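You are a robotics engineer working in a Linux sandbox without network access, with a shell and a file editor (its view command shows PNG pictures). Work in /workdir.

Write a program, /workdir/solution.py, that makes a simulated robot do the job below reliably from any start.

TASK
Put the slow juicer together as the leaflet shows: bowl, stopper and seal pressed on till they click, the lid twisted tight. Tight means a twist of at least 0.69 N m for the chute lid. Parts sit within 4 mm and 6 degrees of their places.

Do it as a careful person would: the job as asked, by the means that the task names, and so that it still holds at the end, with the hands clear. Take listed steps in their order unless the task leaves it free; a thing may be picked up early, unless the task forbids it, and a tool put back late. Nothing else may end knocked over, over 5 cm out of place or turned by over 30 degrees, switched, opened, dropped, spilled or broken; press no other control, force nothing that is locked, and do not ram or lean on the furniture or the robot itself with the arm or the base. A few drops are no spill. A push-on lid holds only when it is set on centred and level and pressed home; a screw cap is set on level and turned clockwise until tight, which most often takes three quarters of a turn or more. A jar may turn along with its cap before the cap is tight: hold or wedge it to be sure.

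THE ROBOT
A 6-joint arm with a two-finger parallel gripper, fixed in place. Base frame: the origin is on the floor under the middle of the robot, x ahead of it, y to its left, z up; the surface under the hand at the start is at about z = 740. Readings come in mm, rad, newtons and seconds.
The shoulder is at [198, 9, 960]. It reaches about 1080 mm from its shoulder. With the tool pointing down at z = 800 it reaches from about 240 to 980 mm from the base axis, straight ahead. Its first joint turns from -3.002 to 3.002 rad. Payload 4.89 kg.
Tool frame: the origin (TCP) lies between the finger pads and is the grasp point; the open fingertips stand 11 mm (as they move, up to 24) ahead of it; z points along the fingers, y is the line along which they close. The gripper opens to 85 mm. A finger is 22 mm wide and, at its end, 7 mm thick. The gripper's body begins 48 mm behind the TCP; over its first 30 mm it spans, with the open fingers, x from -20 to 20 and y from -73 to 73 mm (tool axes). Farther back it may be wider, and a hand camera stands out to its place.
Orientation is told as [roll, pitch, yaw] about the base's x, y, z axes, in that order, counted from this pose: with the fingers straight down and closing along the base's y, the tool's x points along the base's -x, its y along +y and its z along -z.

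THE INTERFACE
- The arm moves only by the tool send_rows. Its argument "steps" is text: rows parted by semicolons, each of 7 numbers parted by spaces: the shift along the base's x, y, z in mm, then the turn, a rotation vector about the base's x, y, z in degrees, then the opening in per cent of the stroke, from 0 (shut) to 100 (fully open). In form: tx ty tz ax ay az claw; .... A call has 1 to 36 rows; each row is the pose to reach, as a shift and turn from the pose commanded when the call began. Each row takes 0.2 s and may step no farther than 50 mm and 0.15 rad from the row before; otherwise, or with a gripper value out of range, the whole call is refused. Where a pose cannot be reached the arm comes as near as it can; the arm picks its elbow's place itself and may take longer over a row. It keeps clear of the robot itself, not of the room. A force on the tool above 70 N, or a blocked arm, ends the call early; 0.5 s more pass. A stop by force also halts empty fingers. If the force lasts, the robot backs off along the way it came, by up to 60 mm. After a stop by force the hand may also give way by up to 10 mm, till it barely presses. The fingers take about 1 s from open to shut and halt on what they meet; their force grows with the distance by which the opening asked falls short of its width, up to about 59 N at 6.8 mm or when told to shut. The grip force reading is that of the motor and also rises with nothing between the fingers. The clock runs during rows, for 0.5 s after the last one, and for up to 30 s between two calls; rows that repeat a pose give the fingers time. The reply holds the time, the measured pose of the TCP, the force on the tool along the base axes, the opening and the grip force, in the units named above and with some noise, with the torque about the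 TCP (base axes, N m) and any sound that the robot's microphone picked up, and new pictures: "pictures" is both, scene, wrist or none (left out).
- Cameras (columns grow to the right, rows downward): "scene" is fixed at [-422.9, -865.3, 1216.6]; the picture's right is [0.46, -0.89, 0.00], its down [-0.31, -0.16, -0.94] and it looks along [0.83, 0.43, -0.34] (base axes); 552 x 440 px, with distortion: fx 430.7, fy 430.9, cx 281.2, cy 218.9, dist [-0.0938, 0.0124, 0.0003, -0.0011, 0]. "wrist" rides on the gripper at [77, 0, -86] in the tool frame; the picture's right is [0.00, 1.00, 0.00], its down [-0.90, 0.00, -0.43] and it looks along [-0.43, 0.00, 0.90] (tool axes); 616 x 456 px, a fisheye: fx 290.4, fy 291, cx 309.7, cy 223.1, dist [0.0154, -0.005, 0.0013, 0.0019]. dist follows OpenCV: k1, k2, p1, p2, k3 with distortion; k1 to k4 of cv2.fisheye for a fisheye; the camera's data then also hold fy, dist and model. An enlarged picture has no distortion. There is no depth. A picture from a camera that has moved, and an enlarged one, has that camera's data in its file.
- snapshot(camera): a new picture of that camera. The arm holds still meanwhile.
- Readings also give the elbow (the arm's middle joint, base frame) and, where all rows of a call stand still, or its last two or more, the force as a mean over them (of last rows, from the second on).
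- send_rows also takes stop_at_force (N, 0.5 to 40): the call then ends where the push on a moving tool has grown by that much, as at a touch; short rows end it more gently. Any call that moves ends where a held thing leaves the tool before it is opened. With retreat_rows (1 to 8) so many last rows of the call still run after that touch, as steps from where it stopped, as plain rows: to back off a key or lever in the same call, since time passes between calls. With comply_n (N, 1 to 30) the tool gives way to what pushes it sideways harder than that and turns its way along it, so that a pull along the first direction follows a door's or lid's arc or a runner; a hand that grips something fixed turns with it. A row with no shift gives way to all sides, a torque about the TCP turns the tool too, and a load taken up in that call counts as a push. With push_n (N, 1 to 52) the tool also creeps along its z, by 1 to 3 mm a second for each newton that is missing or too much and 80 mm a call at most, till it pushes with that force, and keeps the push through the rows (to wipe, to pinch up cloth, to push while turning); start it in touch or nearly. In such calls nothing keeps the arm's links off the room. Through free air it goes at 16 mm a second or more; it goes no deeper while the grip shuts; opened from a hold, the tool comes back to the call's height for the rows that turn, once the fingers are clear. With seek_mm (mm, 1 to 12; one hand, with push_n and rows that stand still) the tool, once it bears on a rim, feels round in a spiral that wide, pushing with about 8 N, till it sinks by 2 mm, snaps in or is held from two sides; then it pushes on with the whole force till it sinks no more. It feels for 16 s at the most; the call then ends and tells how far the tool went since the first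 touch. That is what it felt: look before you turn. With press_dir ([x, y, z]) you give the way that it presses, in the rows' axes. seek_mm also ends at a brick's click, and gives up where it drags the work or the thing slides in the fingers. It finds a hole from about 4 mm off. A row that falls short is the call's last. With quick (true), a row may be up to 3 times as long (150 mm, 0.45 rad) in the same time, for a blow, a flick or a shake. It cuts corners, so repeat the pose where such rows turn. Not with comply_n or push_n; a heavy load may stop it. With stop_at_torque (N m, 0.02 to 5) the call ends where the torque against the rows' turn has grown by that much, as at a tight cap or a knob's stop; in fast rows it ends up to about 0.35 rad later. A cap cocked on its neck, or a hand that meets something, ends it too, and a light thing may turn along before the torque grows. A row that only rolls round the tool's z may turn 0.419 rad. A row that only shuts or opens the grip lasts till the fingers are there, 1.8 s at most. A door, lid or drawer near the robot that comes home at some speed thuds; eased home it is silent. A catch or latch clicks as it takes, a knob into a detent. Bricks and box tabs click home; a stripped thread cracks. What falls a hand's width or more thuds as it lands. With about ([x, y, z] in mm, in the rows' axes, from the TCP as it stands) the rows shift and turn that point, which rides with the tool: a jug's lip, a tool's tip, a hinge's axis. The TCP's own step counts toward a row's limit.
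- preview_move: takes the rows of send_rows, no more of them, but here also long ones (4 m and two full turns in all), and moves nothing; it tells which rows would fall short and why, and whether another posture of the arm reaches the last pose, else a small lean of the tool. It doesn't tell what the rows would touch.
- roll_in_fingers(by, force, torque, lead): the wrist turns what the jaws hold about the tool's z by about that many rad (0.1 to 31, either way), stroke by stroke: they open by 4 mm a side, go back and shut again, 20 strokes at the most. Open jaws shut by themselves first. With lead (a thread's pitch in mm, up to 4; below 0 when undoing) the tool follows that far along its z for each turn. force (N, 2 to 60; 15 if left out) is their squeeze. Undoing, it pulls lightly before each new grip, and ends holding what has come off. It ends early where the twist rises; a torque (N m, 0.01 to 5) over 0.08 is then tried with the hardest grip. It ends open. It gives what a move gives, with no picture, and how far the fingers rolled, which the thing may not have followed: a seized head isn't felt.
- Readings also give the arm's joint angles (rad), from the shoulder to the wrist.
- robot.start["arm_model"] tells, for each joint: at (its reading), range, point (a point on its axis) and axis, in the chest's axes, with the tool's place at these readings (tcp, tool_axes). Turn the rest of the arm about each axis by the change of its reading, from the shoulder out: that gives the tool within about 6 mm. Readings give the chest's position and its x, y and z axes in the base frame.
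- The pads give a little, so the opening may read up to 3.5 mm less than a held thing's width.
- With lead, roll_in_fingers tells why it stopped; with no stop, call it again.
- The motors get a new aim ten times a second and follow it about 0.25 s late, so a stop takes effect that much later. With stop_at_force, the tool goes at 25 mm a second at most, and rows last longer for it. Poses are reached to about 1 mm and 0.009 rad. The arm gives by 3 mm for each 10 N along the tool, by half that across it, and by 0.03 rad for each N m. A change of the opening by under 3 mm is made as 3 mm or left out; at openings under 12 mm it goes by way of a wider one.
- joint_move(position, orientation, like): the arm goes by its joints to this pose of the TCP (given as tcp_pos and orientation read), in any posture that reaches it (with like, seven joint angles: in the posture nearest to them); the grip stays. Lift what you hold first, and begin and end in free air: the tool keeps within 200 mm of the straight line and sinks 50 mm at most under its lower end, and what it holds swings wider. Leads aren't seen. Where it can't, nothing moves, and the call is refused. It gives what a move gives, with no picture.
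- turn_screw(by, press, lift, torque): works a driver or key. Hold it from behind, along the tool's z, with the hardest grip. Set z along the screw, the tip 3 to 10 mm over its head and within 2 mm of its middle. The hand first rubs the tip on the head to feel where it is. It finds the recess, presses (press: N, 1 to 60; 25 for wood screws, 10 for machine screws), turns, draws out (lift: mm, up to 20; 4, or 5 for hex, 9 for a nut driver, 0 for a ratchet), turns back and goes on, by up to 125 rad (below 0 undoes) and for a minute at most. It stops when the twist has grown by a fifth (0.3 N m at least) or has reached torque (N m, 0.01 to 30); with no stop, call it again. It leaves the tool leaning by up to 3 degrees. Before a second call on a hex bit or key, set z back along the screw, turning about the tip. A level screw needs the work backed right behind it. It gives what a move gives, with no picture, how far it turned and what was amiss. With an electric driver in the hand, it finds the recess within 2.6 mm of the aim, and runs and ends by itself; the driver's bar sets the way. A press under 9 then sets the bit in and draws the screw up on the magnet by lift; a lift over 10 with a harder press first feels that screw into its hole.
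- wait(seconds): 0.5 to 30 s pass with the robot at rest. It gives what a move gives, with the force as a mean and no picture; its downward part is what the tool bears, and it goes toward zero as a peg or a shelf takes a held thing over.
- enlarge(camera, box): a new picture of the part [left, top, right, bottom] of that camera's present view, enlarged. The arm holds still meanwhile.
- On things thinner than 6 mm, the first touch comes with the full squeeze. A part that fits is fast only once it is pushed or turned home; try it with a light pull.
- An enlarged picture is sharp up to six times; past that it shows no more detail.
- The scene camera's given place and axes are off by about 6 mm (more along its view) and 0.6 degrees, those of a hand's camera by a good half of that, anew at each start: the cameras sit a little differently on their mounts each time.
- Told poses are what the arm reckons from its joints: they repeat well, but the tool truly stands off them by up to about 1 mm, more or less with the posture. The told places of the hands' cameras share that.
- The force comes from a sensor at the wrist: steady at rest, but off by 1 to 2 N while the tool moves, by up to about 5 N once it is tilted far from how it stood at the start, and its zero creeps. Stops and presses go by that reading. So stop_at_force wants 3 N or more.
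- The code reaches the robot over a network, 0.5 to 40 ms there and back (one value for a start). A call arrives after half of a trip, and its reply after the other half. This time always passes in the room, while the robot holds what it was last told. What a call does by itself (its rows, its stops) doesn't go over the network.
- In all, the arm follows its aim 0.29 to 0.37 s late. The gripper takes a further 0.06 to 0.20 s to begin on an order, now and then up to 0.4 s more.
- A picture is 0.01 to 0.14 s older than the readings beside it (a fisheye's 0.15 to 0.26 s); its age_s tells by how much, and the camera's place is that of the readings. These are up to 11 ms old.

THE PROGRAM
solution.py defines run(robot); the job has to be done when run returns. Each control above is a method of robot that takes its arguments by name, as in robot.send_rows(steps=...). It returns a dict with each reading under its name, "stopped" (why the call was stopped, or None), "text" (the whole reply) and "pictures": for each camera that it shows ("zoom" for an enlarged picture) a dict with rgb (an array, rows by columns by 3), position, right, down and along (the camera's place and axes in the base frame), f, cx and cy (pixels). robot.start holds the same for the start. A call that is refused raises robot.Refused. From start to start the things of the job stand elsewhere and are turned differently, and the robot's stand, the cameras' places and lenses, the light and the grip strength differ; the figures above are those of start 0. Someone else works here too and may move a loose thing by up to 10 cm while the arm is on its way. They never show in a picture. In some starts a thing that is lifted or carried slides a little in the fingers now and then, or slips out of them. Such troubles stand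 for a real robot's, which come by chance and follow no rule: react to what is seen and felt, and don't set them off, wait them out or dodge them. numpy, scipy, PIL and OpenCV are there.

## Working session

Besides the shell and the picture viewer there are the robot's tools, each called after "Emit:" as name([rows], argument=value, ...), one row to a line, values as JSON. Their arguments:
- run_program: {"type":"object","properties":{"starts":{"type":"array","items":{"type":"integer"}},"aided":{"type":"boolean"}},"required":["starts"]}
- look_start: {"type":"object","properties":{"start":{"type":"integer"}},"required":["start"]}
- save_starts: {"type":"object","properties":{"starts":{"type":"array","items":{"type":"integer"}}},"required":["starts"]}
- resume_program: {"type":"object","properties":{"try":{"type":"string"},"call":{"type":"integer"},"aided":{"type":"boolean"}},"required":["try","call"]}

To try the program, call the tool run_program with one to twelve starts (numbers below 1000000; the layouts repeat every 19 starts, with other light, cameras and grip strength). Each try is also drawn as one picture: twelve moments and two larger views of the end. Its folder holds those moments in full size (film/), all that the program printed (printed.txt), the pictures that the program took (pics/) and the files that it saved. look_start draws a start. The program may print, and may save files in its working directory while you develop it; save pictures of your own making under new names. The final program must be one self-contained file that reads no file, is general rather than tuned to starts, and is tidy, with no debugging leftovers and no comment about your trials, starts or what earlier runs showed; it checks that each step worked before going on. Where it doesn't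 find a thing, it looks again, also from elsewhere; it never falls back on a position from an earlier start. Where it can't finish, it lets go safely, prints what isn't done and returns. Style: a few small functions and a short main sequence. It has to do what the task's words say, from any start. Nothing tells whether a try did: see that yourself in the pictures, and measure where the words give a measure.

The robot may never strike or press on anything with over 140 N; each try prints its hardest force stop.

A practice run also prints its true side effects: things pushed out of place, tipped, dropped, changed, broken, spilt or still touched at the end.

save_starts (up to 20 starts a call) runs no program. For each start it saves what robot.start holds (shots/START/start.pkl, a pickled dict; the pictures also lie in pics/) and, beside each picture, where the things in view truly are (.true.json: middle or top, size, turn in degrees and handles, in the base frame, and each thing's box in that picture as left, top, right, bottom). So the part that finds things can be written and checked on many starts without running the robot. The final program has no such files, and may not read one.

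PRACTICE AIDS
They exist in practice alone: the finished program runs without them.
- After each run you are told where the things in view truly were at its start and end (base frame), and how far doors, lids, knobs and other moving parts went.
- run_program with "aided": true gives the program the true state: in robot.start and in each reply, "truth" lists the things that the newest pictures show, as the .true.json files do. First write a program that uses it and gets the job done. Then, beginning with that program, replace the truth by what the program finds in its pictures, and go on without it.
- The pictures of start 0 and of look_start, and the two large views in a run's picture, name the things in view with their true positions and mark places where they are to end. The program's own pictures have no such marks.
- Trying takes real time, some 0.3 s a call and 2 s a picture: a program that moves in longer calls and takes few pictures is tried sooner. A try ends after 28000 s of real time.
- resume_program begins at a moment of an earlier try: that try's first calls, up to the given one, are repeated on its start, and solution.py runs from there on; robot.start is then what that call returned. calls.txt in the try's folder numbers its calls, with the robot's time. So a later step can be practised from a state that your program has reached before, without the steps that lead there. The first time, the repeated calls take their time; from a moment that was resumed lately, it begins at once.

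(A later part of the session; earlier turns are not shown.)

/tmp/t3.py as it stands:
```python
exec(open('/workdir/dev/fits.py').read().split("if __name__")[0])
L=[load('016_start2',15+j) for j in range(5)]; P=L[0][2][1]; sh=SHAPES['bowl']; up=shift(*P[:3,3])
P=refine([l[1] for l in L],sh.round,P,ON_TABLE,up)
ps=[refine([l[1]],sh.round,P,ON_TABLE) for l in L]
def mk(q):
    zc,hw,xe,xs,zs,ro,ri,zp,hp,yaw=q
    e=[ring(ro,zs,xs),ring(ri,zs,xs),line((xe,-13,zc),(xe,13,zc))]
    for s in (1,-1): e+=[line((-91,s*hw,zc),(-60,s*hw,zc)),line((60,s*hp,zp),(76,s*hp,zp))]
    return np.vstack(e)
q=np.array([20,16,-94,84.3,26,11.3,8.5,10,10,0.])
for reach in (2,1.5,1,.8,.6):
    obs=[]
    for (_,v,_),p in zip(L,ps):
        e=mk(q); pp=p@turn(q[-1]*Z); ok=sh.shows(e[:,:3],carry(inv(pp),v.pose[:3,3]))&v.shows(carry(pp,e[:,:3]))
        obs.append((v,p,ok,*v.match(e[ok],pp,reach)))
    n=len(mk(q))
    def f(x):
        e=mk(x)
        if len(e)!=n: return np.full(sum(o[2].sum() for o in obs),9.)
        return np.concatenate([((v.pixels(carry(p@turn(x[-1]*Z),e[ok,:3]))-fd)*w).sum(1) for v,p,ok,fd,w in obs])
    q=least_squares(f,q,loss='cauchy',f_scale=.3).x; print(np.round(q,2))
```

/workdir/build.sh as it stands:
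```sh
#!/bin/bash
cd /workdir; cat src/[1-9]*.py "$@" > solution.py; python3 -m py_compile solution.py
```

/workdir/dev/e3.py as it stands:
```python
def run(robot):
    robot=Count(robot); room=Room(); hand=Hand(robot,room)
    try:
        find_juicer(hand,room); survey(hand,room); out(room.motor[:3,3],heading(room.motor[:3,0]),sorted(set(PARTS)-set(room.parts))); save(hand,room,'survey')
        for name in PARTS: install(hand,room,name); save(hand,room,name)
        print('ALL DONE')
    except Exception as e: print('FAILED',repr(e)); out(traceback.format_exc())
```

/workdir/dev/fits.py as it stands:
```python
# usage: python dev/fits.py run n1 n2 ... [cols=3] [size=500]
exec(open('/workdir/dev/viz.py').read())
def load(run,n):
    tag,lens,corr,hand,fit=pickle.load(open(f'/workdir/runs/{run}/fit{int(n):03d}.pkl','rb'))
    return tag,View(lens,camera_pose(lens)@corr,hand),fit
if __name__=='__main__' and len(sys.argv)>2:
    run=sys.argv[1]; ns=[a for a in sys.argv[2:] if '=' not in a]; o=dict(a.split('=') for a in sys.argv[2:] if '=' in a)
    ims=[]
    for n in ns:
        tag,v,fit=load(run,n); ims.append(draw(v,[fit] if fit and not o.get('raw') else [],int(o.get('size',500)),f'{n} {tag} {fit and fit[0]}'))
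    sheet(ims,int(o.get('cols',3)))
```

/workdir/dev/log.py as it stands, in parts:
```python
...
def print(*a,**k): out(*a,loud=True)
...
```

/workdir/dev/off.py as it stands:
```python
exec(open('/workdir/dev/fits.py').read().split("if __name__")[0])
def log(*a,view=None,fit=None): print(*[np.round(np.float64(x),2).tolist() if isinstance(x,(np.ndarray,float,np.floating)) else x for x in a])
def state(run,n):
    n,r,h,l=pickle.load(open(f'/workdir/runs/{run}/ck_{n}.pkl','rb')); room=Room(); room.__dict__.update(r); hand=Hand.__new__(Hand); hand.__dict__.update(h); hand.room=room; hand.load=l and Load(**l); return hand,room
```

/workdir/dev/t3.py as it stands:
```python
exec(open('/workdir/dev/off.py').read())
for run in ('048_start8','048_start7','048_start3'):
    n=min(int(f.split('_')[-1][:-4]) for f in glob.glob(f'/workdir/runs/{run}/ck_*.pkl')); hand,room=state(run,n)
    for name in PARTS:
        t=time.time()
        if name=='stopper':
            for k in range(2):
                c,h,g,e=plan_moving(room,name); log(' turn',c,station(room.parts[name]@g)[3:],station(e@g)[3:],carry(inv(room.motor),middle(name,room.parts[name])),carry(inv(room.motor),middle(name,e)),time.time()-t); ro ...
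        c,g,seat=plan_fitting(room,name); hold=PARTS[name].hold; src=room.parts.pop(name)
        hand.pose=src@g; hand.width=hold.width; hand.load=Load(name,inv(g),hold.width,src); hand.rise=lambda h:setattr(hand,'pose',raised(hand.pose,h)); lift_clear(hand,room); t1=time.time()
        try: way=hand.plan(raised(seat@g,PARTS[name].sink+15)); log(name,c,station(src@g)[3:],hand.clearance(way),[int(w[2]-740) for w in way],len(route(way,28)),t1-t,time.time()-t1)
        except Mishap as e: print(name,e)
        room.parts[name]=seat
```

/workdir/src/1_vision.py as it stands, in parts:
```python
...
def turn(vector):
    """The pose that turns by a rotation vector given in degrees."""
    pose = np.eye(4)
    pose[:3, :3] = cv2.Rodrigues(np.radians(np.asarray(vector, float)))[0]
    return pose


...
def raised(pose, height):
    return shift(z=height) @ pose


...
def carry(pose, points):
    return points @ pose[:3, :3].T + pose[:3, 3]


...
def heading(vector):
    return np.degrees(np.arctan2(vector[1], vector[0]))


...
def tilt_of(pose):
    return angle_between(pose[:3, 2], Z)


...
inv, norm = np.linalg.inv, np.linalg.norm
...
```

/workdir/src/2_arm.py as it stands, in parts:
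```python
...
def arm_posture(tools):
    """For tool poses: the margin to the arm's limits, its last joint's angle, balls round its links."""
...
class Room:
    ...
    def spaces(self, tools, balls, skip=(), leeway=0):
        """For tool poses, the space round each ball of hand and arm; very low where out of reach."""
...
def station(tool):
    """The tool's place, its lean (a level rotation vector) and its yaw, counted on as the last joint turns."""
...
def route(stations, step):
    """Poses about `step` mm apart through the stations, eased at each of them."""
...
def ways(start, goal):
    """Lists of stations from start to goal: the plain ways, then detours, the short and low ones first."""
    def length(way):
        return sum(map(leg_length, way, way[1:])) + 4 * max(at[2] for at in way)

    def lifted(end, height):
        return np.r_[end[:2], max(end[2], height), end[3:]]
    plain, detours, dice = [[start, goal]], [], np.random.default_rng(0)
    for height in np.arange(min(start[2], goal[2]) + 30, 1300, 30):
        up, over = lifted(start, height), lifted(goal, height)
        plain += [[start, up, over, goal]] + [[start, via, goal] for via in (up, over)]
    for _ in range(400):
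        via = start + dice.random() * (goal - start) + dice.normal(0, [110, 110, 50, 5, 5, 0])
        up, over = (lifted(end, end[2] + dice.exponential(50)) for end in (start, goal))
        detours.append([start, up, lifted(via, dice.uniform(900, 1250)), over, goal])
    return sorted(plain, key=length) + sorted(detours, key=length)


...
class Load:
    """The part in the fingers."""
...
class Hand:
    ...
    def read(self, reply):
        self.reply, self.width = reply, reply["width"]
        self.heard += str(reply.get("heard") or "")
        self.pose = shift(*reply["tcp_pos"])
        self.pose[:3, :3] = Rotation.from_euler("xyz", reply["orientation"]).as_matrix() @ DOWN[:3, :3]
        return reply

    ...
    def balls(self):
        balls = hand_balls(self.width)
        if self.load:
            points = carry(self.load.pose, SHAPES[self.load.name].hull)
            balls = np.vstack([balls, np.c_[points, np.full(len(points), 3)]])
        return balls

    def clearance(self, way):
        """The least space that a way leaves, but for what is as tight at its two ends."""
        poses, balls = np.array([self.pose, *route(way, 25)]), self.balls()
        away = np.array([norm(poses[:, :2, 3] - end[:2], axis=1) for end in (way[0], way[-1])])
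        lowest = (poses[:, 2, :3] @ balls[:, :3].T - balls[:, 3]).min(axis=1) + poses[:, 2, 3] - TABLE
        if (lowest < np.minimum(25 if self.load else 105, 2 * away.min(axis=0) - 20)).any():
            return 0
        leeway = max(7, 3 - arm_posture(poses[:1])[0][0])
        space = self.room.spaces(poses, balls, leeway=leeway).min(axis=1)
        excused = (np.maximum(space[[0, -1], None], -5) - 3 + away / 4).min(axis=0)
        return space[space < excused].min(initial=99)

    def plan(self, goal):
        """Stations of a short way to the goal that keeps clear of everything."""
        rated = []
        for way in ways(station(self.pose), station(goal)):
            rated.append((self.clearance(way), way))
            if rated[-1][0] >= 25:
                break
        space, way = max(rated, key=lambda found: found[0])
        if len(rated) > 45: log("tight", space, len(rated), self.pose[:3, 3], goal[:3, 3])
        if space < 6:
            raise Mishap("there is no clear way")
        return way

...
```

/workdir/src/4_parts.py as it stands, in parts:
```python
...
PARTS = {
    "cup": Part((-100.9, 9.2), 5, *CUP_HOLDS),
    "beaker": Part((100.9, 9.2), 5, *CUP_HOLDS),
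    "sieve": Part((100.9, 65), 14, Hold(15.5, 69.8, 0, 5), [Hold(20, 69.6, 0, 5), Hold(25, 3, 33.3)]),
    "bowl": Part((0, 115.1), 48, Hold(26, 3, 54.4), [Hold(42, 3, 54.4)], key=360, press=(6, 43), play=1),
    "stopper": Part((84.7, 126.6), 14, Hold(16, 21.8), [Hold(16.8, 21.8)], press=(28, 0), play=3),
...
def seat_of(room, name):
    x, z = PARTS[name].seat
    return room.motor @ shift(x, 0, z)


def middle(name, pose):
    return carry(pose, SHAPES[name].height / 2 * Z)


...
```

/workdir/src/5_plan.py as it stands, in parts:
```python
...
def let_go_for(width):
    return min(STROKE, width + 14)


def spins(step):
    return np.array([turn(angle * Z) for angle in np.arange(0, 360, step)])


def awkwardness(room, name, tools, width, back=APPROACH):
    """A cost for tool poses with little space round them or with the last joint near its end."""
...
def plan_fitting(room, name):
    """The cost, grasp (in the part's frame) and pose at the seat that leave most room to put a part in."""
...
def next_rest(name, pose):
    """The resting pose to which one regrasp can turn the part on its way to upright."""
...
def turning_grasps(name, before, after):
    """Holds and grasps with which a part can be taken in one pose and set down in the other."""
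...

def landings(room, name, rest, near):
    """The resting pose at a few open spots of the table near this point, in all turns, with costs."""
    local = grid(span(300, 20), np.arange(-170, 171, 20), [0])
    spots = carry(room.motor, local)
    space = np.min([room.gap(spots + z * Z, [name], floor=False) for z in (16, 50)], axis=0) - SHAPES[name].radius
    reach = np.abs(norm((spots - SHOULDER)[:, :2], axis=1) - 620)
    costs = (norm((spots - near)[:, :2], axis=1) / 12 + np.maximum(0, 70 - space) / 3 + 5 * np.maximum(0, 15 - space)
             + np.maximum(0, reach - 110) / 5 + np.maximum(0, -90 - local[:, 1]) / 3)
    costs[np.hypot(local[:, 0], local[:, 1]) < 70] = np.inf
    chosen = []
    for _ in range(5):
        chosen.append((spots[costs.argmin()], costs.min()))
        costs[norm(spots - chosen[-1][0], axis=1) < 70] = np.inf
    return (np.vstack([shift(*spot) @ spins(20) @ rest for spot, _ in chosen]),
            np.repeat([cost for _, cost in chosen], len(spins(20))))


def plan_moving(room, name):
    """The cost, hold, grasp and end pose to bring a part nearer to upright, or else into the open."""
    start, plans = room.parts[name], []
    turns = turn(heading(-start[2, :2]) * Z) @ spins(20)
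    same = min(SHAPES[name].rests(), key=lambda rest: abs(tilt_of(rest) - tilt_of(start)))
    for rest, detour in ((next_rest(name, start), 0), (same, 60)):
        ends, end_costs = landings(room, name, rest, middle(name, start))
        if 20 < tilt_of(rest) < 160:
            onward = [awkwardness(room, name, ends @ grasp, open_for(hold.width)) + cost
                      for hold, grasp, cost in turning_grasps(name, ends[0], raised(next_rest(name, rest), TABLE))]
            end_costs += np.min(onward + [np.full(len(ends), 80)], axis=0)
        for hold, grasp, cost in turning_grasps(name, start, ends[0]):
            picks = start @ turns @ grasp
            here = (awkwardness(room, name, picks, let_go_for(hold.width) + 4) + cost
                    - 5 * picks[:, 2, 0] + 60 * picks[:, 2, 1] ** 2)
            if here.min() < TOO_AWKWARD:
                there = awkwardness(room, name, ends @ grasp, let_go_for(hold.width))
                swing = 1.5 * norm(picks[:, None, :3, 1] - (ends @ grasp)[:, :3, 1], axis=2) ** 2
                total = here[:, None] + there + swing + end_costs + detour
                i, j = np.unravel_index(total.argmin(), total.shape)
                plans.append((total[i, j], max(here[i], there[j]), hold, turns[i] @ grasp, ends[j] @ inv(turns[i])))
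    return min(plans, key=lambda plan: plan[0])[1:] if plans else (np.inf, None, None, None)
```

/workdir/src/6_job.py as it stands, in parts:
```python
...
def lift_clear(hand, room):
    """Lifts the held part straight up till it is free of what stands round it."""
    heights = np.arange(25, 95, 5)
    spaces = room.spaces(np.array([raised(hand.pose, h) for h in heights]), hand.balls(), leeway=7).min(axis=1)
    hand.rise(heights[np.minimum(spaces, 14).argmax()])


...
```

```bash
cd /workdir && cat > dev/t4.py <<'E'
exec(open('/workdir/dev/off.py').read())
run=sys.argv[1]
n=min(int(f.split('_')[-1][:-4]) for f in glob.glob(f'/workdir/runs/{run}/ck_*.pkl')); hand,room=state(run,n)
for name in PARTS:
    if name not in sys.argv[2:]: room.parts[name]=seat_of(room,name); continue
    c,g,seat=plan_fitting(room,name); hold=PARTS[name].hold; src=room.parts.pop(name)
    hand.pose=src@g; hand.width=hold.width; hand.load=Load(name,inv(g),hold.width,src); hand.rise=lambda h:setattr(hand,'pose',raised(hand.pose,h)); lift_clear(hand,room)
    goal=raised(seat@g,PARTS[name].sink+15)
    log(name,station(hand.pose),station(goal),carry(inv(room.motor),src[:3,3]))
    for way in ways(station(hand.pose),station(goal))[:34]:
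        poses=np.array([hand.pose,*route(way,25)]); sp=room.spaces(poses,hand.balls(),leeway=7)
        if len(way)==4: log([int(w[2]-740) for w in way],hand.clearance(way),np.int32(sp.min(1)).tolist(),sp.argmin(1).tolist())
    room.parts[name]=seat
E
python dev/t4.py 048_start7 basket lid hopper | cut -c1-420
```

```text
basket [438.59, -793.38, 850.64, -0.0, -0.0, -75.01] [465.03, -566.39, 1022.64, -0.0, -0.0, -60.01] [183.49, 152.22, 0.0]
[110, 140, 282, 282] -2.98 [22, 36, 44, 47, 53, 54, 48, 36, 23, 20, 6, -2, -2, -2, -2, -2, 0, 6, 12, 12] [127, 173, 174, 173, 173, 170, 170, 173, 173, 173, 173, 172, 119, 118, 104, 129, 175, 176, 173, 173]
[110, 170, 282, 282] -2.98 [22, 33, 44, 60, 71, 76, 69, 60, 49, 38, 34, 16, 5, -2, -2, -2, -2, 2, 7, 12, 12] [127, 173, 174, 173, 173, 173, 170, 170, 173, 173, 173, 173, 171, 107, 143, 174, 129, 175, 176, 173, 173]
[110, 200, 282, 282] -2.98 [22, 32, 44, 56, 76, 84, 89, 84, 76, 66, 58, 47, 31, 16, -2, -2, -2, 0, 4, 8, 12, 12] [127, 173, 174, 173, 173, 166, 166, 170, 170, 173, 173, 173, 173, 171, 172, 122, 174, 136, 175, 176, 173, 173]
[110, 230, 282, 282] -2.89 [22, 33, 44, 60, 80, 90, 97, 103, 97, 90, 82, 70, 55, 38, 17, -2, -2, 0, 4, 7, 9, 12, 12] [127, 173, 174, 173, 166, 166, 166, 166, 173, 173, 173, 173, 173, 173, 171, 171, 132, 174, 136, 175, 176, 173, 173]
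[110, 260, 282, 282] -1000.0 [22, 32, 44, 53, 75, 87, 97, -1000, -1000, -1000, -1000, 103, 89, 73, 55, 33, 9, 4, 6, 8, 9, 11, 12, 12] [127, 173, 174, 173, 173, 166, 166, 0, 0, 0, 0, 172, 173, 173, 173, 171, 171, 170, 131, 148, 175, 176, 173, 173]
[110, 290, 290, 282] -1000.0 [22, 32, 44, 49, 68, 83, 94, -1000, -1000, -1000, -1000, -1000, -1000, -1000, 99, 84, 63, 40, 22, 20, 20, 20, 20, 20, 20, 12] [127, 173, 173, 173, 173, 166, 166, 0, 0, 0, 0, 0, 0, 0, 173, 172, 171, 171, 171, 170, 131, 148, 175, 176, 173, 173]
[110, 320, 320, 282] -1000.0 [22, 32, 44, 51, 70, 84, 96, -1000, -1000, -1000, -1000, -1000, -1000, -1000, -1000, -1000, 96, 78, 61, 51, 50, 50, 50, 50, 50, 50, 39, 22, 12] [127, 173, 174, 173, 173, 166, 166, 0, 0, 0, 0, 0, 0, 0, 0, 0, 172, 171, 171, 171, 170, 131, 148, 175, 176, 173, 173, 173, 173]
[110, 350, 350, 282] -1000.0 [22, 32, 44, 48, 65, 81, 91, 103, -1000, -1000, -1000, -1000, -1000, -1000, -1000, -1000, -1000, -1000, -1000, 100, 87, 80, 80, 80, 80, 80, 80, 80, 67, 46, 24, 12] [127, 173, 173, 173, 173, 166, 166, 166, 0, 0, 0, 0, 0, 0, 0, 0, 0, 0, 0, 171, 171, 171, 170, 131, 148, 175, 176, 173, 173, 173, 173, 173]
[110, 380, 380, 282] -1000.0 [22, 32, 43, 46, 62, 78, 88, 99, -1000, -1000, -1000, -1000, -1000, -1000, -1000, -1000, -1000, -1000, -1000, -1000, -1000, 125, 116, 110, 110, 110, 110, 110, 110, 110, 99, 82, 61, 39, 23, 12] [127, 173, 173, 174, 173, 166, 166, 166, 0, 0, 0, 0, 0, 0, 0, 0, 0, 0, 0, 0, 0, 171, 171, 171, 170, 131, 148, 175, 176, 173, 173, 173, 173, 173, 173, 173]
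[110, 410, 410, 282] -1000.0 [22, 32, 44, 47, 63, 79, 89, 100, -1000, -1000, -1000, -1000, -1000, -1000, -1000, -1000, -1000, -1000, -1000, -1000, -1000, -1000, -1000, 125, 124, 124, 123, 122, 122, 121, 121, 121, 116, 97, 76, 54, 36, 22, 12] [127, 173, 173, 173, 173, 166, 166, 166, 0, 0, 0, 0, 0, 0, 0, 0, 0, 0, 0, 0, 0, 0, 0, 178, 178, 178, 178, 178, 178, 178, 178, 178, 173, 173, 173, 173, 173, 173, 173]
[110, 440, 440, 282] -1000.0 [22, 32, 43, 46, 61, 77, 86, 96, -1000, -1000, -1000, -1000, -1000, -1000, -1000, -1000, -1000, -1000, -1000, -1000, -1000, -1000, -1000, -1000, -1000, -1000, 124, 124, 123, 122, 122, 121, 121, 121, 121, 121, 103, 79, 56, 37, 23, 12] [127, 173, 173, 174, 173, 166, 166, 166, 0, 0, 0, 0, 0, 0, 0, 0, 0, 0, 0, 0, 0, 0, 0, 0, 0, 0, 178, 178, 178, 178, 178, 178, 178, 178, 178, 178, 173, 173, 17
lid [858.4, -539.09, 856.99, -11.31, -11.31, -45.01] [499.86, -540.62, 1040.99, -13.86, -8.0, -60.01] [-255.9, 252.59, 0.0]
[116, 146, 300, 300] -2.97 [22, 36, 51, 56, 60, 57, 49, 45, 44, 47, 55, 65, 61, 45, 30, 15, -2, -2, -2, -2, -2, -2, 2, 7, 15, 15] [37, 71, 71, 61, 61, 76, 56, 57, 58, 59, 61, 38, 92, 92, 73, 74, 74, 112, 74, 111, 38, 38, 56, 54, 51, 51]
[116, 176, 300, 300] -2.88 [22, 33, 51, 56, 56, 62, 65, 57, 50, 48, 49, 51, 61, 76, 61, 45, 30, 16, -1, -2, -2, -2, -2, 0, 3, 7, 15, 15] [37, 71, 71, 31, 31, 31, 76, 76, 77, 78, 79, 60, 61, 92, 92, 92, 73, 74, 94, 53, 56, 52, 38, 38, 56, 54, 51, 51]
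[116, 206, 300, 300] -1000.0 [22, 32, 47, 56, 56, -1000, -1000, 63, 64, 58, 57, 56, 58, 64, 77, 69, 53, 37, 26, 6, -1, -2, -2, 0, 2, 5, 8, 15, 15] [37, 71, 71, 31, 31, 0, 0, 31, 76, 77, 78, 58, 59, 60, 61, 92, 92, 72, 74, 74, 55, 56, 72, 38, 38, 56, 54, 51, 51]
[116, 236, 300, 300] -1000.0 [22, 33, 48, 56, -1000, -1000, -1000, -1000, -1000, 67, 61, 57, 58, 61, 71, 85, 69, 53, 49, 29, 8, -1, -2, 0, 2, 5, 7, 9, 15, 15] [37, 71, 71, 31, 0, 0, 0, 0, 0, 77, 57, 58, 59, 60, 61, 92, 92, 92, 53, 74, 74, 75, 56, 74, 38, 38, 56, 54, 51, 51]
[116, 266, 300, 300] -1000.0 [22, 32, 45, 56, 56, -1000, -1000, -1000, -1000, -1000, -1000, -1000, 67, 69, 67, 71, 81, 85, 69, 60, 54, 32, 13, 1, 3, 4, 6, 7, 8, 10, 15, 15] [37, 71, 71, 31, 31, 0, 0, 0, 0, 0, 0, 0, 78, 58, 59, 60, 61, 92, 92, 53, 74, 74, 74, 54, 56, 74, 38, 38, 56, 54, 51, 51]
[116, 296, 300, 300] -1000.0 [22, 32, 44, 56, 56, -1000, -1000, -1000, -1000, -1000, -1000, -1000, -1000, -1000, -1000, 70, 75, 80, 91, 85, 76, 76, 58, 38, 17, 9, 10, 10, 10, 10, 10, 11, 15, 15] [37, 71, 71, 31, 31, 0, 0, 0, 0, 0, 0, 0, 0, 0, 0, 59, 60, 61, 61, 92, 53, 54, 74, 74, 74, 54, 56, 74, 38, 38, 56, 54, 51, 51]
[116, 326, 326, 300] -1000.0 [22, 32, 45, 56, 56, -1000, -1000, -1000, -1000, -1000, -1000, -1000, -1000, -1000, -1000, -1000, -1000, 85, 93, 105, 105, 105, 92, 71, 53, 40, 37, 37, 36, 37, 36, 36, 37, 38, 26, 15] [37, 71, 71, 31, 31, 0, 0, 0, 0, 0, 0, 0, 0, 0, 0, 0, 0, 60, 61, 73, 54, 55, 74, 74, 74, 74, 75, 56, 74, 38, 38, 56, 54, 51, 51, 51]
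[116, 356, 356, 300] -1000.0 [22, 32, 44, 56, 56, -1000, -1000, -1000, -1000, -1000, -1000, -1000, -1000, -1000, -1000, -1000, -1000, -1000, -1000, -1000, 107, 112, 112, 112, 108, 91, 77, 68, 67, 66, 66, 66, 66, 66, 67, 68, 57, 40, 24, 15] [37, 71, 71, 31, 31, 0, 0, 0, 0, 0, 0, 0, 0, 0, 0, 0, 0, 0, 0, 0, 61, 214, 214, 214, 74, 74, 74, 74, 75, 56, 74, 54, 38, 56, 54, 51, 51, 51, 51, 51]
[116, 386, 386, 300] -1000.0 [22, 32, 43, 56, 56, 56, -1000, -1000, -1000, -1000, -1000, -1000, -1000, -1000, -1000, -1000, -1000, -1000, -1000, -1000, -1000, -1000, -1000, 112, 112, 112, 113, 113, 104, 98, 97, 96, 96, 96, 96, 96, 97, 97, 85, 66, 43, 25, 15] [37, 71, 71, 31, 31, 31, 0, 0, 0, 0, 0, 0, 0, 0, 0, 0, 0, 0, 0, 0, 0, 0, 0, 214, 214, 214, 214, 214, 74, 74, 75, 56, 74, 54, 38, 56, 55, 51, 51, 51, 51, 51, 51]
[116, 416, 416, 300] -1000.0 [22, 32, 44, 56, 56, -1000, -1000, -1000, -1000, -1000, -1000, -1000, -1000, -1000, -1000, -1000, -1000, -1000, -1000, -1000, -1000, -1000, -1000, -1000, -1000, 112, 112, 113, 113, 113, 114, 114, 115, 115, 116, 117, 117, 118, 118, 116, 101, 81, 58, 38, 24, 15] [37, 71, 71, 31, 31, 0, 0, 0, 0, 0, 0, 0, 0, 0, 0, 0, 0, 0, 0, 0, 0, 0, 0, 0, 0, 214, 214, 214, 214, 214, 214, 214, 214, 214, 214,
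hopper [668.73, -639.75, 824.14, 0.0, -0.0, 14.99] [464.12, -566.91, 1068.94, -0.0, -0.0, -60.01] [-72.65, 146.57, 0.0]
[84, 114, 328, 328] -3.0 [22, 36, 41, 39, 39, 39, 40, 37, 31, 25, 15, 8, 0, -2, -2, -2, -2, -2, -2, -2, -2, -2, -2, -2, -2, -2, 1, 6, 12, 12] [37, 191, 192, 192, 192, 176, 176, 101, 101, 101, 101, 101, 102, 85, 132, 144, 174, 58, 119, 133, 135, 38, 58, 39, 39, 50, 59, 38, 47, 47]
[84, 144, 328, 328] -2.99 [22, 33, 41, 46, 51, 49, 47, 45, 39, 33, 27, 20, 14, 7, 0, -2, -2, -2, -2, -2, -2, -2, -2, -2, -2, -2, -2, -1, 3, 7, 12, 12] [37, 191, 192, 192, 192, 192, 192, 101, 101, 101, 101, 85, 85, 85, 102, 85, 134, 175, 190, 57, 119, 133, 135, 38, 58, 39, 39, 39, 59, 38, 47, 47]
[84, 174, 328, 328] -2.99 [22, 32, 37, 44, 51, 54, 55, 51, 47, 43, 38, 32, 27, 20, 14, 7, 0, -1, -1, -2, -2, -2, -2, -2, -2, -2, -2, -2, -2, 0, 4, 8, 12, 12] [37, 191, 188, 192, 192, 192, 100, 84, 84, 84, 101, 101, 101, 85, 85, 85, 191, 192, 191, 47, 46, 86, 119, 177, 135, 38, 58, 39, 39, 39, 59, 38, 47, 47]
[84, 204, 328, 328] -2.98 [22, 33, 38, 45, 52, 55, 54, 54, 51, 47, 43, 38, 32, 27, 20, 14, 8, 0, -1, -1, 2, 4, -2, -2, -2, -2, -2, -2, -2, 0, 2, 5, 8, 12, 12] [37, 191, 188, 192, 192, 84, 84, 84, 84, 84, 84, 190, 190, 190, 190, 190, 190, 191, 190, 176, 191, 86, 192, 191, 177, 191, 38, 58, 39, 39, 39, 59, 38, 47, 47]
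[84, 234, 328, 328] -1000.0 [22, 32, 37, 43, 51, 55, 54, 54, -1000, -1000, -1000, 47, 43, 38, 32, 27, 21, 14, 9, 4, 7, 12, 12, 5, -2, -2, -2, -2, -2, -2, 0, 2, 4, 7, 9, 12, 12] [37, 191, 188, 192, 192, 100, 84, 84, 0, 0, 0, 190, 190, 190, 190, 190, 190, 190, 190, 191, 191, 191, 86, 192, 192, 191, 177, 191, 38, 58, 58, 39, 39, 59, 38, 47, 47]
[84, 264, 328, 328] -1000.0 [22, 32, 37, 42, 49, 53, 54, 54, -1000, -1000, -1000, -1000, -1000, -1000, -1000, 40, 36, 32, 27, 24, 22, 22, 25, 20, 12, 5, -2, -2, -2, -2, -1, 0, 3, 5, 7, 8, 10, 12, 12] [37, 191, 188, 192, 192, 192, 84, 84, 0, 0, 0, 0, 0, 0, 0, 190, 190, 190, 190, 190, 190, 191, 191, 191, 191, 192, 192, 191, 177, 191, 38, 177, 58, 39, 39, 59, 38, 47, 47]
[84, 294, 328, 328] -1000.0 [22, 32, 37, 42, 50, 54, 54, 54, -1000, -1000, -1000, -1000, -1000, -1000, -1000, -1000, -1000, -1000, 47, 44, 43, 42, 37, 29, 20, 12, 5, -1, 0, 1, 3, 4, 5, 7, 8, 9, 10, 10, 12, 12] [37, 191, 188, 192, 192, 192, 84, 84, 0, 0, 0, 0, 0, 0, 0, 0, 0, 0, 190, 190, 190, 190, 191, 191, 191, 191, 192, 192, 191, 191, 37, 38, 177, 58, 39, 39, 59, 38, 47, 47]
[84, 324, 328, 328] -1000.0 [22, 32, 37, 42, 48, 52, 54, 54, -1000, -1000, -1000, -1000, -1000, -1000, -1000, -1000, -1000, -1000, -1000, -1000, -1000, -1000, 54, 47, 39, 31, 24, 17, 13, 10, 10, 10, 10, 10, 10, 11, 11, 11, 11, 11, 12, 12] [37, 191, 188, 192, 192, 192, 84, 84, 0, 0, 0, 0, 0, 0, 0, 0, 0, 0, 0, 0, 0, 0, 190, 190, 191, 191, 191, 191, 192, 192, 191, 191, 37, 38, 177, 58, 39, 39, 59, 38, 47, 47]
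[84, 354, 354, 328] -1000.0 [22, 32, 37, 42, 46, 51, 55, 54, 54, -1000, -1000, -1000, -1000, -1000, -1000, -1000, -1000, -1000, -1000, -1000, -1000, -1000, -1000, -1000, -1000, 61, 54, 49, 44, 41, 38, 37, 37, 37, 37, 37, 37, 37, 37, 37, 37, 37, 37, 24, 12] [37, 191, 188, 192, 192, 192, 100, 84, 84, 0, 0, 0, 0, 0, 0, 0, 0, 0, 0, 0, 0, 0, 0, 0, 0, 190, 191, 191, 191, 191, 192, 192, 191, 191, 37, 38, 177, 58, 39, 39, 59
[84, 384, 384, 328] -1000.0 [22, 32, 37, 42, 47, 51, 55, 54, -1000, -1000, -1000, -1000, -1000, -1000, -1000, -1000, -1000, -1000, -1000, -1000, -1000, -1000, -1000, -1000, -1000, -1000, -1000, -1000, 74, 71, 69, 67, 67, 67, 67, 67, 67, 67, 67, 67, 67, 67, 67, 67, 56, 39, 22, 12] [37, 191, 188, 192, 192, 192, 100, 84, 0, 0, 0, 0, 0, 0, 0, 0, 0, 0, 0, 0, 0, 0, 0, 0, 0, 0, 0, 0, 191, 191, 191, 192, 192, 191, 191, 37, 3
```

```bash
cd /workdir && grep -n -B12 -A6 "left the" runs/048_start8/log.txt | cut -c1-220 | head -50; grep -h "left the tool" runs/04[0-9]_*/log.txt | cut -c1-200; ls runs | tail -30
```

```text
49-  96  208.9 see bowl 0.84 [0.56, -0.35, 0.0] 0.25 #21
50- 100  215.8 see bowl 0.72 [0.01, -0.0, 0.0] 0.02 #22
51- 102  219.4 grip bowl 3.9 63.6 [-1.3, 0.2, 0.4]
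52- 103  219.4 gauge bowl 0.69 [-0.15, -0.26, 0.0] [-0.1, 0.23, 0.2] 3.9 #23
53- 105  221.9 gauge bowl 0.65 [-0.01, -0.24, -0.3] [0.14, -0.08, 0.12] 3.9 #24
54- 107  229.1 gauge bowl 0.61 [0.02, 0.06, 0.04] [0.07, -0.09, -0.06] 3.9 #25
55- 109  235.2 lowered [0.08, 0.63, 1.72] [-0.5, 0.2, 0.5] True
56- 117  250.4 push 12 2.6 [-0.5, 2.3, 11.7] [0.1, -0.15, 0.03] 43.2 1.4
57- 118  252.3 push 20 2.4 [-1.2, 1.8, 20.5] [0.0, -0.05, 0.02] 43.7 3.5
58- 119  254.2 push 28 2.3 [-1.8, 2.7, 27.1] [0.04, -0.03, 0.03] 43.7 4.9
59- 120  256.8    ! send_rows  {'heard': 'snap'} [537.0, -367.5, 884.7]
60- 120  256.8 push 36 1.6 [-3.9, 6.1, 34.8] [0.2, 0.13, 0.01] 42.4 8.6
61: 121  258.1    ! send_rows stopped in row 5: the held thing left the tool  [536.6, -367.4, 907.6]
62- 126  266.1 inspect bowl 0.78 [0.18, 0.01, 0.51] 0.29 #26
63- 126  266.1 inspect# #27
64- 126  266.1 == checkpoint bowl 126
65- 126  266.1 turning stopper 28.71 [54.79, -4.8, -95.01] [-22.5, -26.81, -40.0] 180.0 90.0 [207.44, 184.39, -3.07]
66- 128  272.1 see stopper 0.94 [1.43, 0.19, 0.0] 0.0 #28
67- 131  277.7 see stopper 0.9 [0.14, 0.09, 0.0] 0.0 #29
68- 133  280.8 grip stopper 21.3 23.0 [-3.2, 0.0, 4.5]
69- 134  280.8 gauge stopper 0.84 [0.01, 0.02, 0.02] [-0.01, -0.0, -0.02] 21.3 #30
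70- 136  283.2 gauge stopper 0.88 [-0.06, 0.0, 0.1] [0.04, 0.01, 0.02] 21.3 #31
71: 137  291.0    ! send_rows stopped in row 35: the held thing left the tool {'heard': 'thud, thud'} [579.5, -72.3, 828.1]
72: 137  291.0 MISHAP stopper the stopper has left the fingers
73- 137  291.0 == checkpoint mishap 137
74- 138  293.9    ! send_rows  {'heard': 'thud, thud'} [579.3, -72.5, 868.1]
75- 142  300.1 resting stopper [0.03, 0.03, 0.02, 0.01, 0.01, 0.01, 0.01, 0.01] [610.71, -45.02, 750.93] 90.0 #32
76- 142  300.1 resting# #33
77- 144  304.9 wide stopper 0.22 [521.54, -173.04, 754.0] 0.0 #34
78- 144  304.9 wide stopper 0.21 [523.29, -173.1, 754.0] 180.0 #35
 121  255.0    ! send_rows stopped in row 4: the held thing left the tool  [536.7, -438.2, 907.0]
 345  675.6    ! send_rows stopped in row 5: the held thing left the tool  [536.0, -438.2, 913.9]
 127  263.2    ! send_rows stopped in row 4: the held thing left the tool  [466.6, -438.3, 898.8]
  62  145.4    ! send_rows stopped in row 6: the held thing left the tool {'heard': 'thud'} [346.2, -374.6, 930.5]
  66  144.0    ! send_rows stopped in row 8: the held thing left the tool  [171.4, -640.4, 870.9]
 148  289.8    ! send_rows stopped in row 3: the held thing left the tool  [502.0, -544.9, 887.1]
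 131  270.4    ! send_rows stopped in row 4: the held thing left the tool  [790.2, -29.5, 906.0]
 134  261.1    ! send_rows stopped in row 5: the held thing left the tool  [572.2, -473.8, 906.6]
 120  250.0    ! send_rows stopped in row 5: the held thing left the tool  [501.7, -543.7, 909.2]
 231  444.4    ! send_rows stopped in row 5: the held thing left the tool  [501.7, -543.5, 918.0]
 128  259.4    ! send_rows stopped in row 5: the held thing left the tool  [502.6, -544.1, 909.8]
 121  258.1    ! send_rows stopped in row 5: the held thing left the tool  [536.6, -367.4, 907.6]
 137  291.0    ! send_rows stopped in row 35: the held thing left the tool {'heard': 'thud, thud'} [579.5, -72.3, 828.1]
042_start0
043_start0
044_start0
044_start2
044_start4
045_start1
045_start10
045_start11
045_start13
045_start14
045_start16
045_start19
045_start20
045_start29
045_start30
045_start32
045_start33
046_start0
047_start0
048_start1
048_start10
048_start11
048_start13
048_start2
048_start3
048_start5
048_start6
048_start7
048_start8
049_start1
```

```bash
cd /workdir && python - <<'E'
s=open('src/2_arm.py').read()
a=s.index('    def lifted(end, height):'); b=s.index('    for _ in range(400):')
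s=s[:a]+'''    def lifted(at, height):
        return np.r_[at[:2], max(at[2], height), at[3:]]
    plain, detours, dice = [[start, goal]], [], np.random.default_rng(0)
    for height in np.arange(min(start[2], goal[2]) + 30, 1300, 30):
        for shares in (0, 1), (0.3, 1), (0.6, 1), (0, 0.7), (0, 0.4), (0.3, 0.7), (0,), (1,):
            plain.append([start, *(lifted(start + share * (goal - start), height) for share in shares), goal])
'''+s[b:]
s=s.replace('''        if (lowest < np.minimum(25 if self.load else 105, 2 * away.min(axis=0) - 20)).any():
            return 0
''','''        if (lowest < np.minimum(25 if self.load else 105, 2 * away.min(axis=0) - 20)).any():
            return 0
        if self.load:
            inward = carry(inv(self.room.motor), poses[:, :3, 3])[:, 1]
            if inward.min() < min(-120, inward[0], inward[-1]) - 10:
                return 0
''')
s=s.replace("if len(rated) > 45: log","if len(rated) > 125: log")
open('src/2_arm.py','w').write(s)
s=open('src/5_plan.py').read()
s=s.replace("axis=1) / 12 + np.maximum(0, 70 - space) / 3","axis=1) / 6 + np.maximum(0, 70 - space) / 3")
open('src/5_plan.py','w').write(s)
E
sed -i 's/for run in (.*/for run in sys.argv[1:]:/' dev/t3.py; python dev/t3.py 048_start8 048_start7 048_start3 | cut -c1-150
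```

```text
cup 12.62 [-0.0, -0.0, -15.01] 99.0 [86, 116, 116, 90] 39 0.55 0.1
beaker 2.26 [-0.0, 0.0, -90.01] 99.0 [86, 176, 176, 90] 37 0.65 0.26
sieve 2.16 [-0.0, -0.0, -75.01] 99.0 [56, 146, 146, 125] 13 0.66 0.17
bowl 5.73 [-0.0, -0.0, -49.09] 99.0 [74, 254, 254, 227] 26 2.29 0.51
 turn 16.19 [44.83, -3.93, -95.01] [28.92, -34.47, 40.0] [37.07, -186.28, 14.0] [60.0, -150.0, 10.93] 0.64
 turn 22.1 [-21.21, 25.28, -140.0] [19.5, -53.56, -160.0] [60.0, -150.0, 10.93] [60.0, -90.0, 14.0] 1.36
stopper 15.25 [-13.86, -8.0, -60.0] 99.0 [67, 247, 247, 197] 31 2.09 0.46
seal 23.66 [-0.0, -0.0, -30.01] 99.0 [52, 232, 232, 206] 18 0.63 0.34
frame 1.71 [-0.0, -0.0, -75.01] 35.85 [97, 277, 277, 255] 22 0.8 0.85
basket 5.03 [-0.0, -0.0, -60.01] 99.0 [110, 320, 320, 282] 23 0.92 0.92
auger 0.3 [-0.0, -0.0, -46.3] 99.0 [94, 304, 304, 278] 20 1.77 0.7
lid 13.01 [-8.0, -13.86, -30.01] 32.72 [116, 326, 326, 300] 27 1.05 1.06
hopper 0.5 [-0.0, -0.0, -60.01] 99.0 [84, 354, 354, 328] 22 1.39 1.6
pusher 7.85 [-0.0, -0.0, -45.01] 99.0 [123, 423, 423, 372] 25 1.34 1.55
tight 9.69 521 [591.58, -215.19, 826.2] [573.67, -473.53, 830.4]
cup 12.65 [-0.0, -0.0, -15.01] 9.69 [86, 116, 90] 39 0.54 5.0
beaker 2.5 [-0.0, 0.0, -90.01] 32.96 [86, 116, 116, 90] 37 0.61 0.05
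sieve 1.79 [-0.0, -0.0, -75.01] 99.0 [56, 146, 146, 125] 13 0.68 0.19
bowl 6.36 [-0.0, -0.0, -53.3] 99.0 [74, 254, 254, 227] 31 2.61 0.59
 turn 15.16 [31.82, -31.82, -135.01] [-38.97, 22.5, -120.0] [15.71, -147.85, 14.0] [40.0, -130.0, 10.93] 0.75
 turn 30.15 [28.58, -16.5, 60.0] [-19.5, -53.56, -200.0] [40.0, -130.0, 10.93] [40.0, -130.0, 14.0] 1.55
stopper 2.77 [-0.0, -0.0, -65.0] 99.0 [64, 244, 244, 195] 26 2.37 0.51
seal 24.05 [-0.0, -0.0, -75.01] 99.0 [52, 232, 232, 206] 17 0.76 0.34
frame 1.68 [-0.0, -0.0, -75.01] 36.36 [97, 277, 277, 255] 22 0.79 0.81
basket 5.09 [-0.0, -0.0, -75.01] 28.0 [110, 320, 320, 282] 20 0.85 0.81
auger 1.41 [-0.0, -0.0, -56.96] 99.0 [94, 304, 304, 278] 22 1.66 0.67
lid 12.93 [-11.31, -11.31, -45.01] 37.06 [116, 326, 326, 300] 26 0.89 0.97
tight 29.45 194 [668.73, -639.75, 824.14] [464.12, -566.91, 1068.94]
hopper 1.95 [0.0, -0.0, 14.99] 29.45 [84, 126, 334, 366, 328] 30 1.29 6.2
tight 31.75 329 [561.59, -661.02, 864.73] [500.96, -542.52, 1113.53]
pusher 15.27 [7.73, -2.07, 74.99] 31.75 [124, 225, 420, 410, 373] 54 1.35 13.49
tight 11.99 521 [651.2, 267.11, 826.2] [790.1, 71.29, 830.4]
cup 12.7 [0.0, -0.0, 29.89] 11.99 [86, 116, 90] 39 0.57 4.68
beaker 2.43 [-0.0, -0.0, -45.11] 99.0 [86, 176, 176, 90] 42 0.57 0.29
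sieve 1.95 [-0.0, -0.0, -30.11] 99.0 [56, 146, 146, 125] 14 0.59 0.15
bowl 5.7 [0.0, -0.0, 15.63] 99.0 [74, 254, 254, 227] 33 2.35 0.56
 turn 13.1 [45.0, -0.09, -90.11] [-28.92, -34.47, -40.0] [99.09, -99.66, 14.0] [200.0, -90.0, 10.93] 0.64
 turn 6.75 [-0.0, -0.0, -40.0] [-0.0, -0.0, -40.0] [200.0, -90.0, 10.93] [200.0, -90.0, 10.93] 1.09
tight 0 537 [719.37, -246.09, 775.93] [789.75, -114.31, 935.5]
stopper there is no clear way
seal 23.56 [-0.0, -0.0, -0.11] 25.48 [52, 232, 232, 206] 19 0.65 0.36
frame 1.62 [-0.0, -0.0, -45.11] 28.84 [97, 277, 277, 255] 23 0.73 0.72
basket 4.94 [-0.0, -0.0, -30.11] 28.16 [110, 320, 320, 282] 22 0.86 0.82
auger 1.61 [0.0, -0.0, 50.84] 99.0 [94, 304, 304, 278] 27 1.65 0.97
lid 19.48 [6.17, -23.19, 14.89] 37.35 [117, 327, 327, 301] 26 0.9 0.8
tight 28.78 256 [957.81, 15.22, 824.14] [801.4, 12.96, 1068.94]
hopper 8.25 [-0.0, -0.0, -15.11] 28.78 [84, 134, 350, 345, 328] 32 1.08 5.21
pusher 7.35 [2.06, -7.73, 14.89] 25.17 [124, 424, 424, 373] 25 1.08 1.33
```

```bash
cd /workdir && cat > dev/t5.py <<'E'
exec(open('/workdir/dev/off.py').read())
run=sys.argv[1]
n=min(int(f.split('_')[-1][:-4]) for f in glob.glob(f'/workdir/runs/{run}/ck_*.pkl')); hand,room=state(run,n)
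log(room.motor[:3,3],heading(room.motor[:3,0]))
for name in list(PARTS)[:4]: room.parts[name]=seat_of(room,name)
for k,v in room.parts.items(): log(k,carry(inv(room.motor),middle(k,v)))
name='stopper'
c,h,g,e=plan_moving(room,name); room.parts[name]=e
start=e; turns = turn(heading(-start[2, :2]) * Z) @ spins(20)
rest=next_rest(name,start); ends,ec=landings(room,name,rest,middle(name,start))
for hold,grasp,cost in turning_grasps(name,start,ends[0]):
    picks=start@turns@grasp
    a=awkwardness(room,name,picks,let_go_for(hold.width)+4); i=(a- 5 * picks[:, 2, 0] + 60 * picks[:, 2, 1] ** 2).argmin()
    log(cost,a[i],picks[i,2,:2],station(picks[i])[3:],arm_posture(picks[i:i+1])[0],awkwardness(room,name,ends@grasp,let_go_for(hold.width)).min())
E
python dev/t5.py 048_start3
```

```text
[789.91, -29.61, 740.0] -90.11
seal [-111.39, -214.53, 6.95]
sieve [100.9, 0.0, 79.0]
cup [-100.9, 0.0, 44.2]
hopper [-2.55, 156.4, 22.0]
basket [247.47, 107.06, 36.5]
beaker [100.9, 0.0, 44.2]
stopper [99.09, -99.66, 14.0]
bowl [0.0, 0.0, 140.65]
frame [332.2, -63.59, 29.9]
pusher [142.21, 152.03, 43.75]
auger [-84.09, -126.78, 29.6]
lid [-271.03, 248.22, 48.5]
8.79 5.29 [0.36, 0.0] [13.5, 16.09, -40.0] 85.15 520.02
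6.65 16.89 [0.54, 0.0] [21.21, 25.28, -40.0] 78.23 191.64
4.48 52080.12 [0.71, 0.0] [28.92, 34.47, -40.0] 24.14 2.31
8.79 214.91 [-0.34, 0.34] [-0.85, 28.67, 136.26] 7.54 151.51
6.65 204.49 [-0.51, 0.34] [8.04, 37.13, 134.02] 8.58 5.2
4.48 52080.12 [0.71, -0.0] [86.78, 103.42, -40.0] -171.95 1.17<string>:2: DeprecationWarning: Conversion of an array with ndim > 0 to a scalar is deprecated, and will error in future. Ensure you extract a single element from your array before performing this operation. (Deprecated NumPy 1.25.)
```

```bash
cd /workdir && python - <<'E'
s=open('src/5_plan.py').read()
a=s.index('        if 20 < tilt_of(rest) < 160:'); b=s.index('        for hold, grasp, cost in turning_grasps(name, start, ends[0]):')
s=s[:a]+'''        end_costs += onward_costs(room, name, ends, rest)
'''+s[b:]
s=s.replace('''def plan_moving(room, name):''','''def onward_costs(room, name, poses, rest):
    """For poses in which a part lies, how awkward it would be to stand it up on the spot."""
    if not 20 < tilt_of(rest) < 160:
        return 0
    later = poses @ inv(rest) @ next_rest(name, rest)
    costs = [sum(awkwardness(room, name, at @ grasp, let_go_for(hold.width) + 4) for at in (poses, later)) + cost
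             for hold, grasp, cost in turning_grasps(name, poses[0], later[0])]
    return np.min(costs + [np.full(len(poses), 120)], axis=0)


def plan_moving(room, name):''')
s=s.replace('''        ends, end_costs = landings(room, name, rest, middle(name, start))
''','''        ends, end_costs = landings(room, name, rest, middle(name, start), 40 * (rest is same))
''')
s=s.replace('''def landings(room, name, rest, near):
    """The resting pose at a few open spots of the table near this point, in all turns, with costs."""''','''def landings(room, name, rest, near, least=0):
    """The resting pose at a few open spots of the table near this point, in all turns, with costs."""''')
s=s.replace('''    costs = (norm((spots - near)[:, :2], axis=1) / 6 +''','''    distance = norm((spots - near)[:, :2], axis=1)
    costs = (distance / 6 +''')
s=s.replace("costs[np.hypot(local[:, 0], local[:, 1]) < 70] = np.inf","costs[(np.hypot(local[:, 0], local[:, 1]) < 70) | (distance < least)] = np.inf")
open('src/5_plan.py','w').write(s)
E
cat > dev/t5.py <<'E'
exec(open('/workdir/dev/off.py').read())
for run in sys.argv[1:]:
    n=min(int(f.split('_')[-1][:-4]) for f in glob.glob(f'/workdir/runs/{run}/ck_*.pkl')); hand,room=state(run,n)
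    for name in list(PARTS)[:4]: room.parts[name]=seat_of(room,name)
    name='stopper'; print(run)
    for k in range(4):
        t=time.time(); c,h,g,e=plan_moving(room,name); log(' turn',c,station(room.parts[name]@g)[3:].round(),station(e@g)[3:].round(),carry(inv(room.motor),middle(name,room.parts[name])).round(),carry(inv(room.motor),middle(name,e)).round(),time.time()-t); room.parts[name]=e
        if tilt_of(e)<1: break
    log(plan_fitting(room,name)[0])
E
python dev/t5.py $(ls runs | grep 048_)
```

```text
048_start1
 turn 13.04 [4.0, -45.0, -175.0] [-29.0, -34.0, -40.0] [-2.0, -114.0, 14.0] [-220.0, -90.0, 11.0] 0.82
 turn 6.55 [29.0, 34.0, -40.0] [-29.0, -34.0, -40.0] [-220.0, -90.0, 11.0] [-220.0, -90.0, 14.0] 0.51
2.85
048_start10
 turn 14.61 [32.0, -32.0, -135.0] [-39.0, 22.0, -120.0] [-20.0, -157.0, 14.0] [20.0, -150.0, 11.0] 0.8
 turn 6.14 [39.0, -22.0, -120.0] [0.0, -45.0, 0.0] [20.0, -150.0, 11.0] [20.0, -90.0, 14.0] 0.94
23.97
048_start11
 turn 13.2 [32.0, -32.0, -135.0] [-29.0, -34.0, -40.0] [10.0, -122.0, 14.0] [-220.0, -90.0, 11.0] 0.83
 turn 6.76 [29.0, 34.0, -40.0] [-29.0, -34.0, -40.0] [-220.0, -90.0, 11.0] [-220.0, -90.0, 14.0] 0.55
2.97Traceback (most recent call last):
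  File "/workdir/dev/t5.py", line 3, in <module>
    n=min(int(f.split('_')[-1][:-4]) for f in glob.glob(f'/workdir/runs/{run}/ck_*.pkl')); hand,room=state(run,n)
ValueError: min() iterable argument is empty
```

```bash
cd /workdir && ./build.sh dev/log.py dev/e3.py
```

```text
(no output)
```

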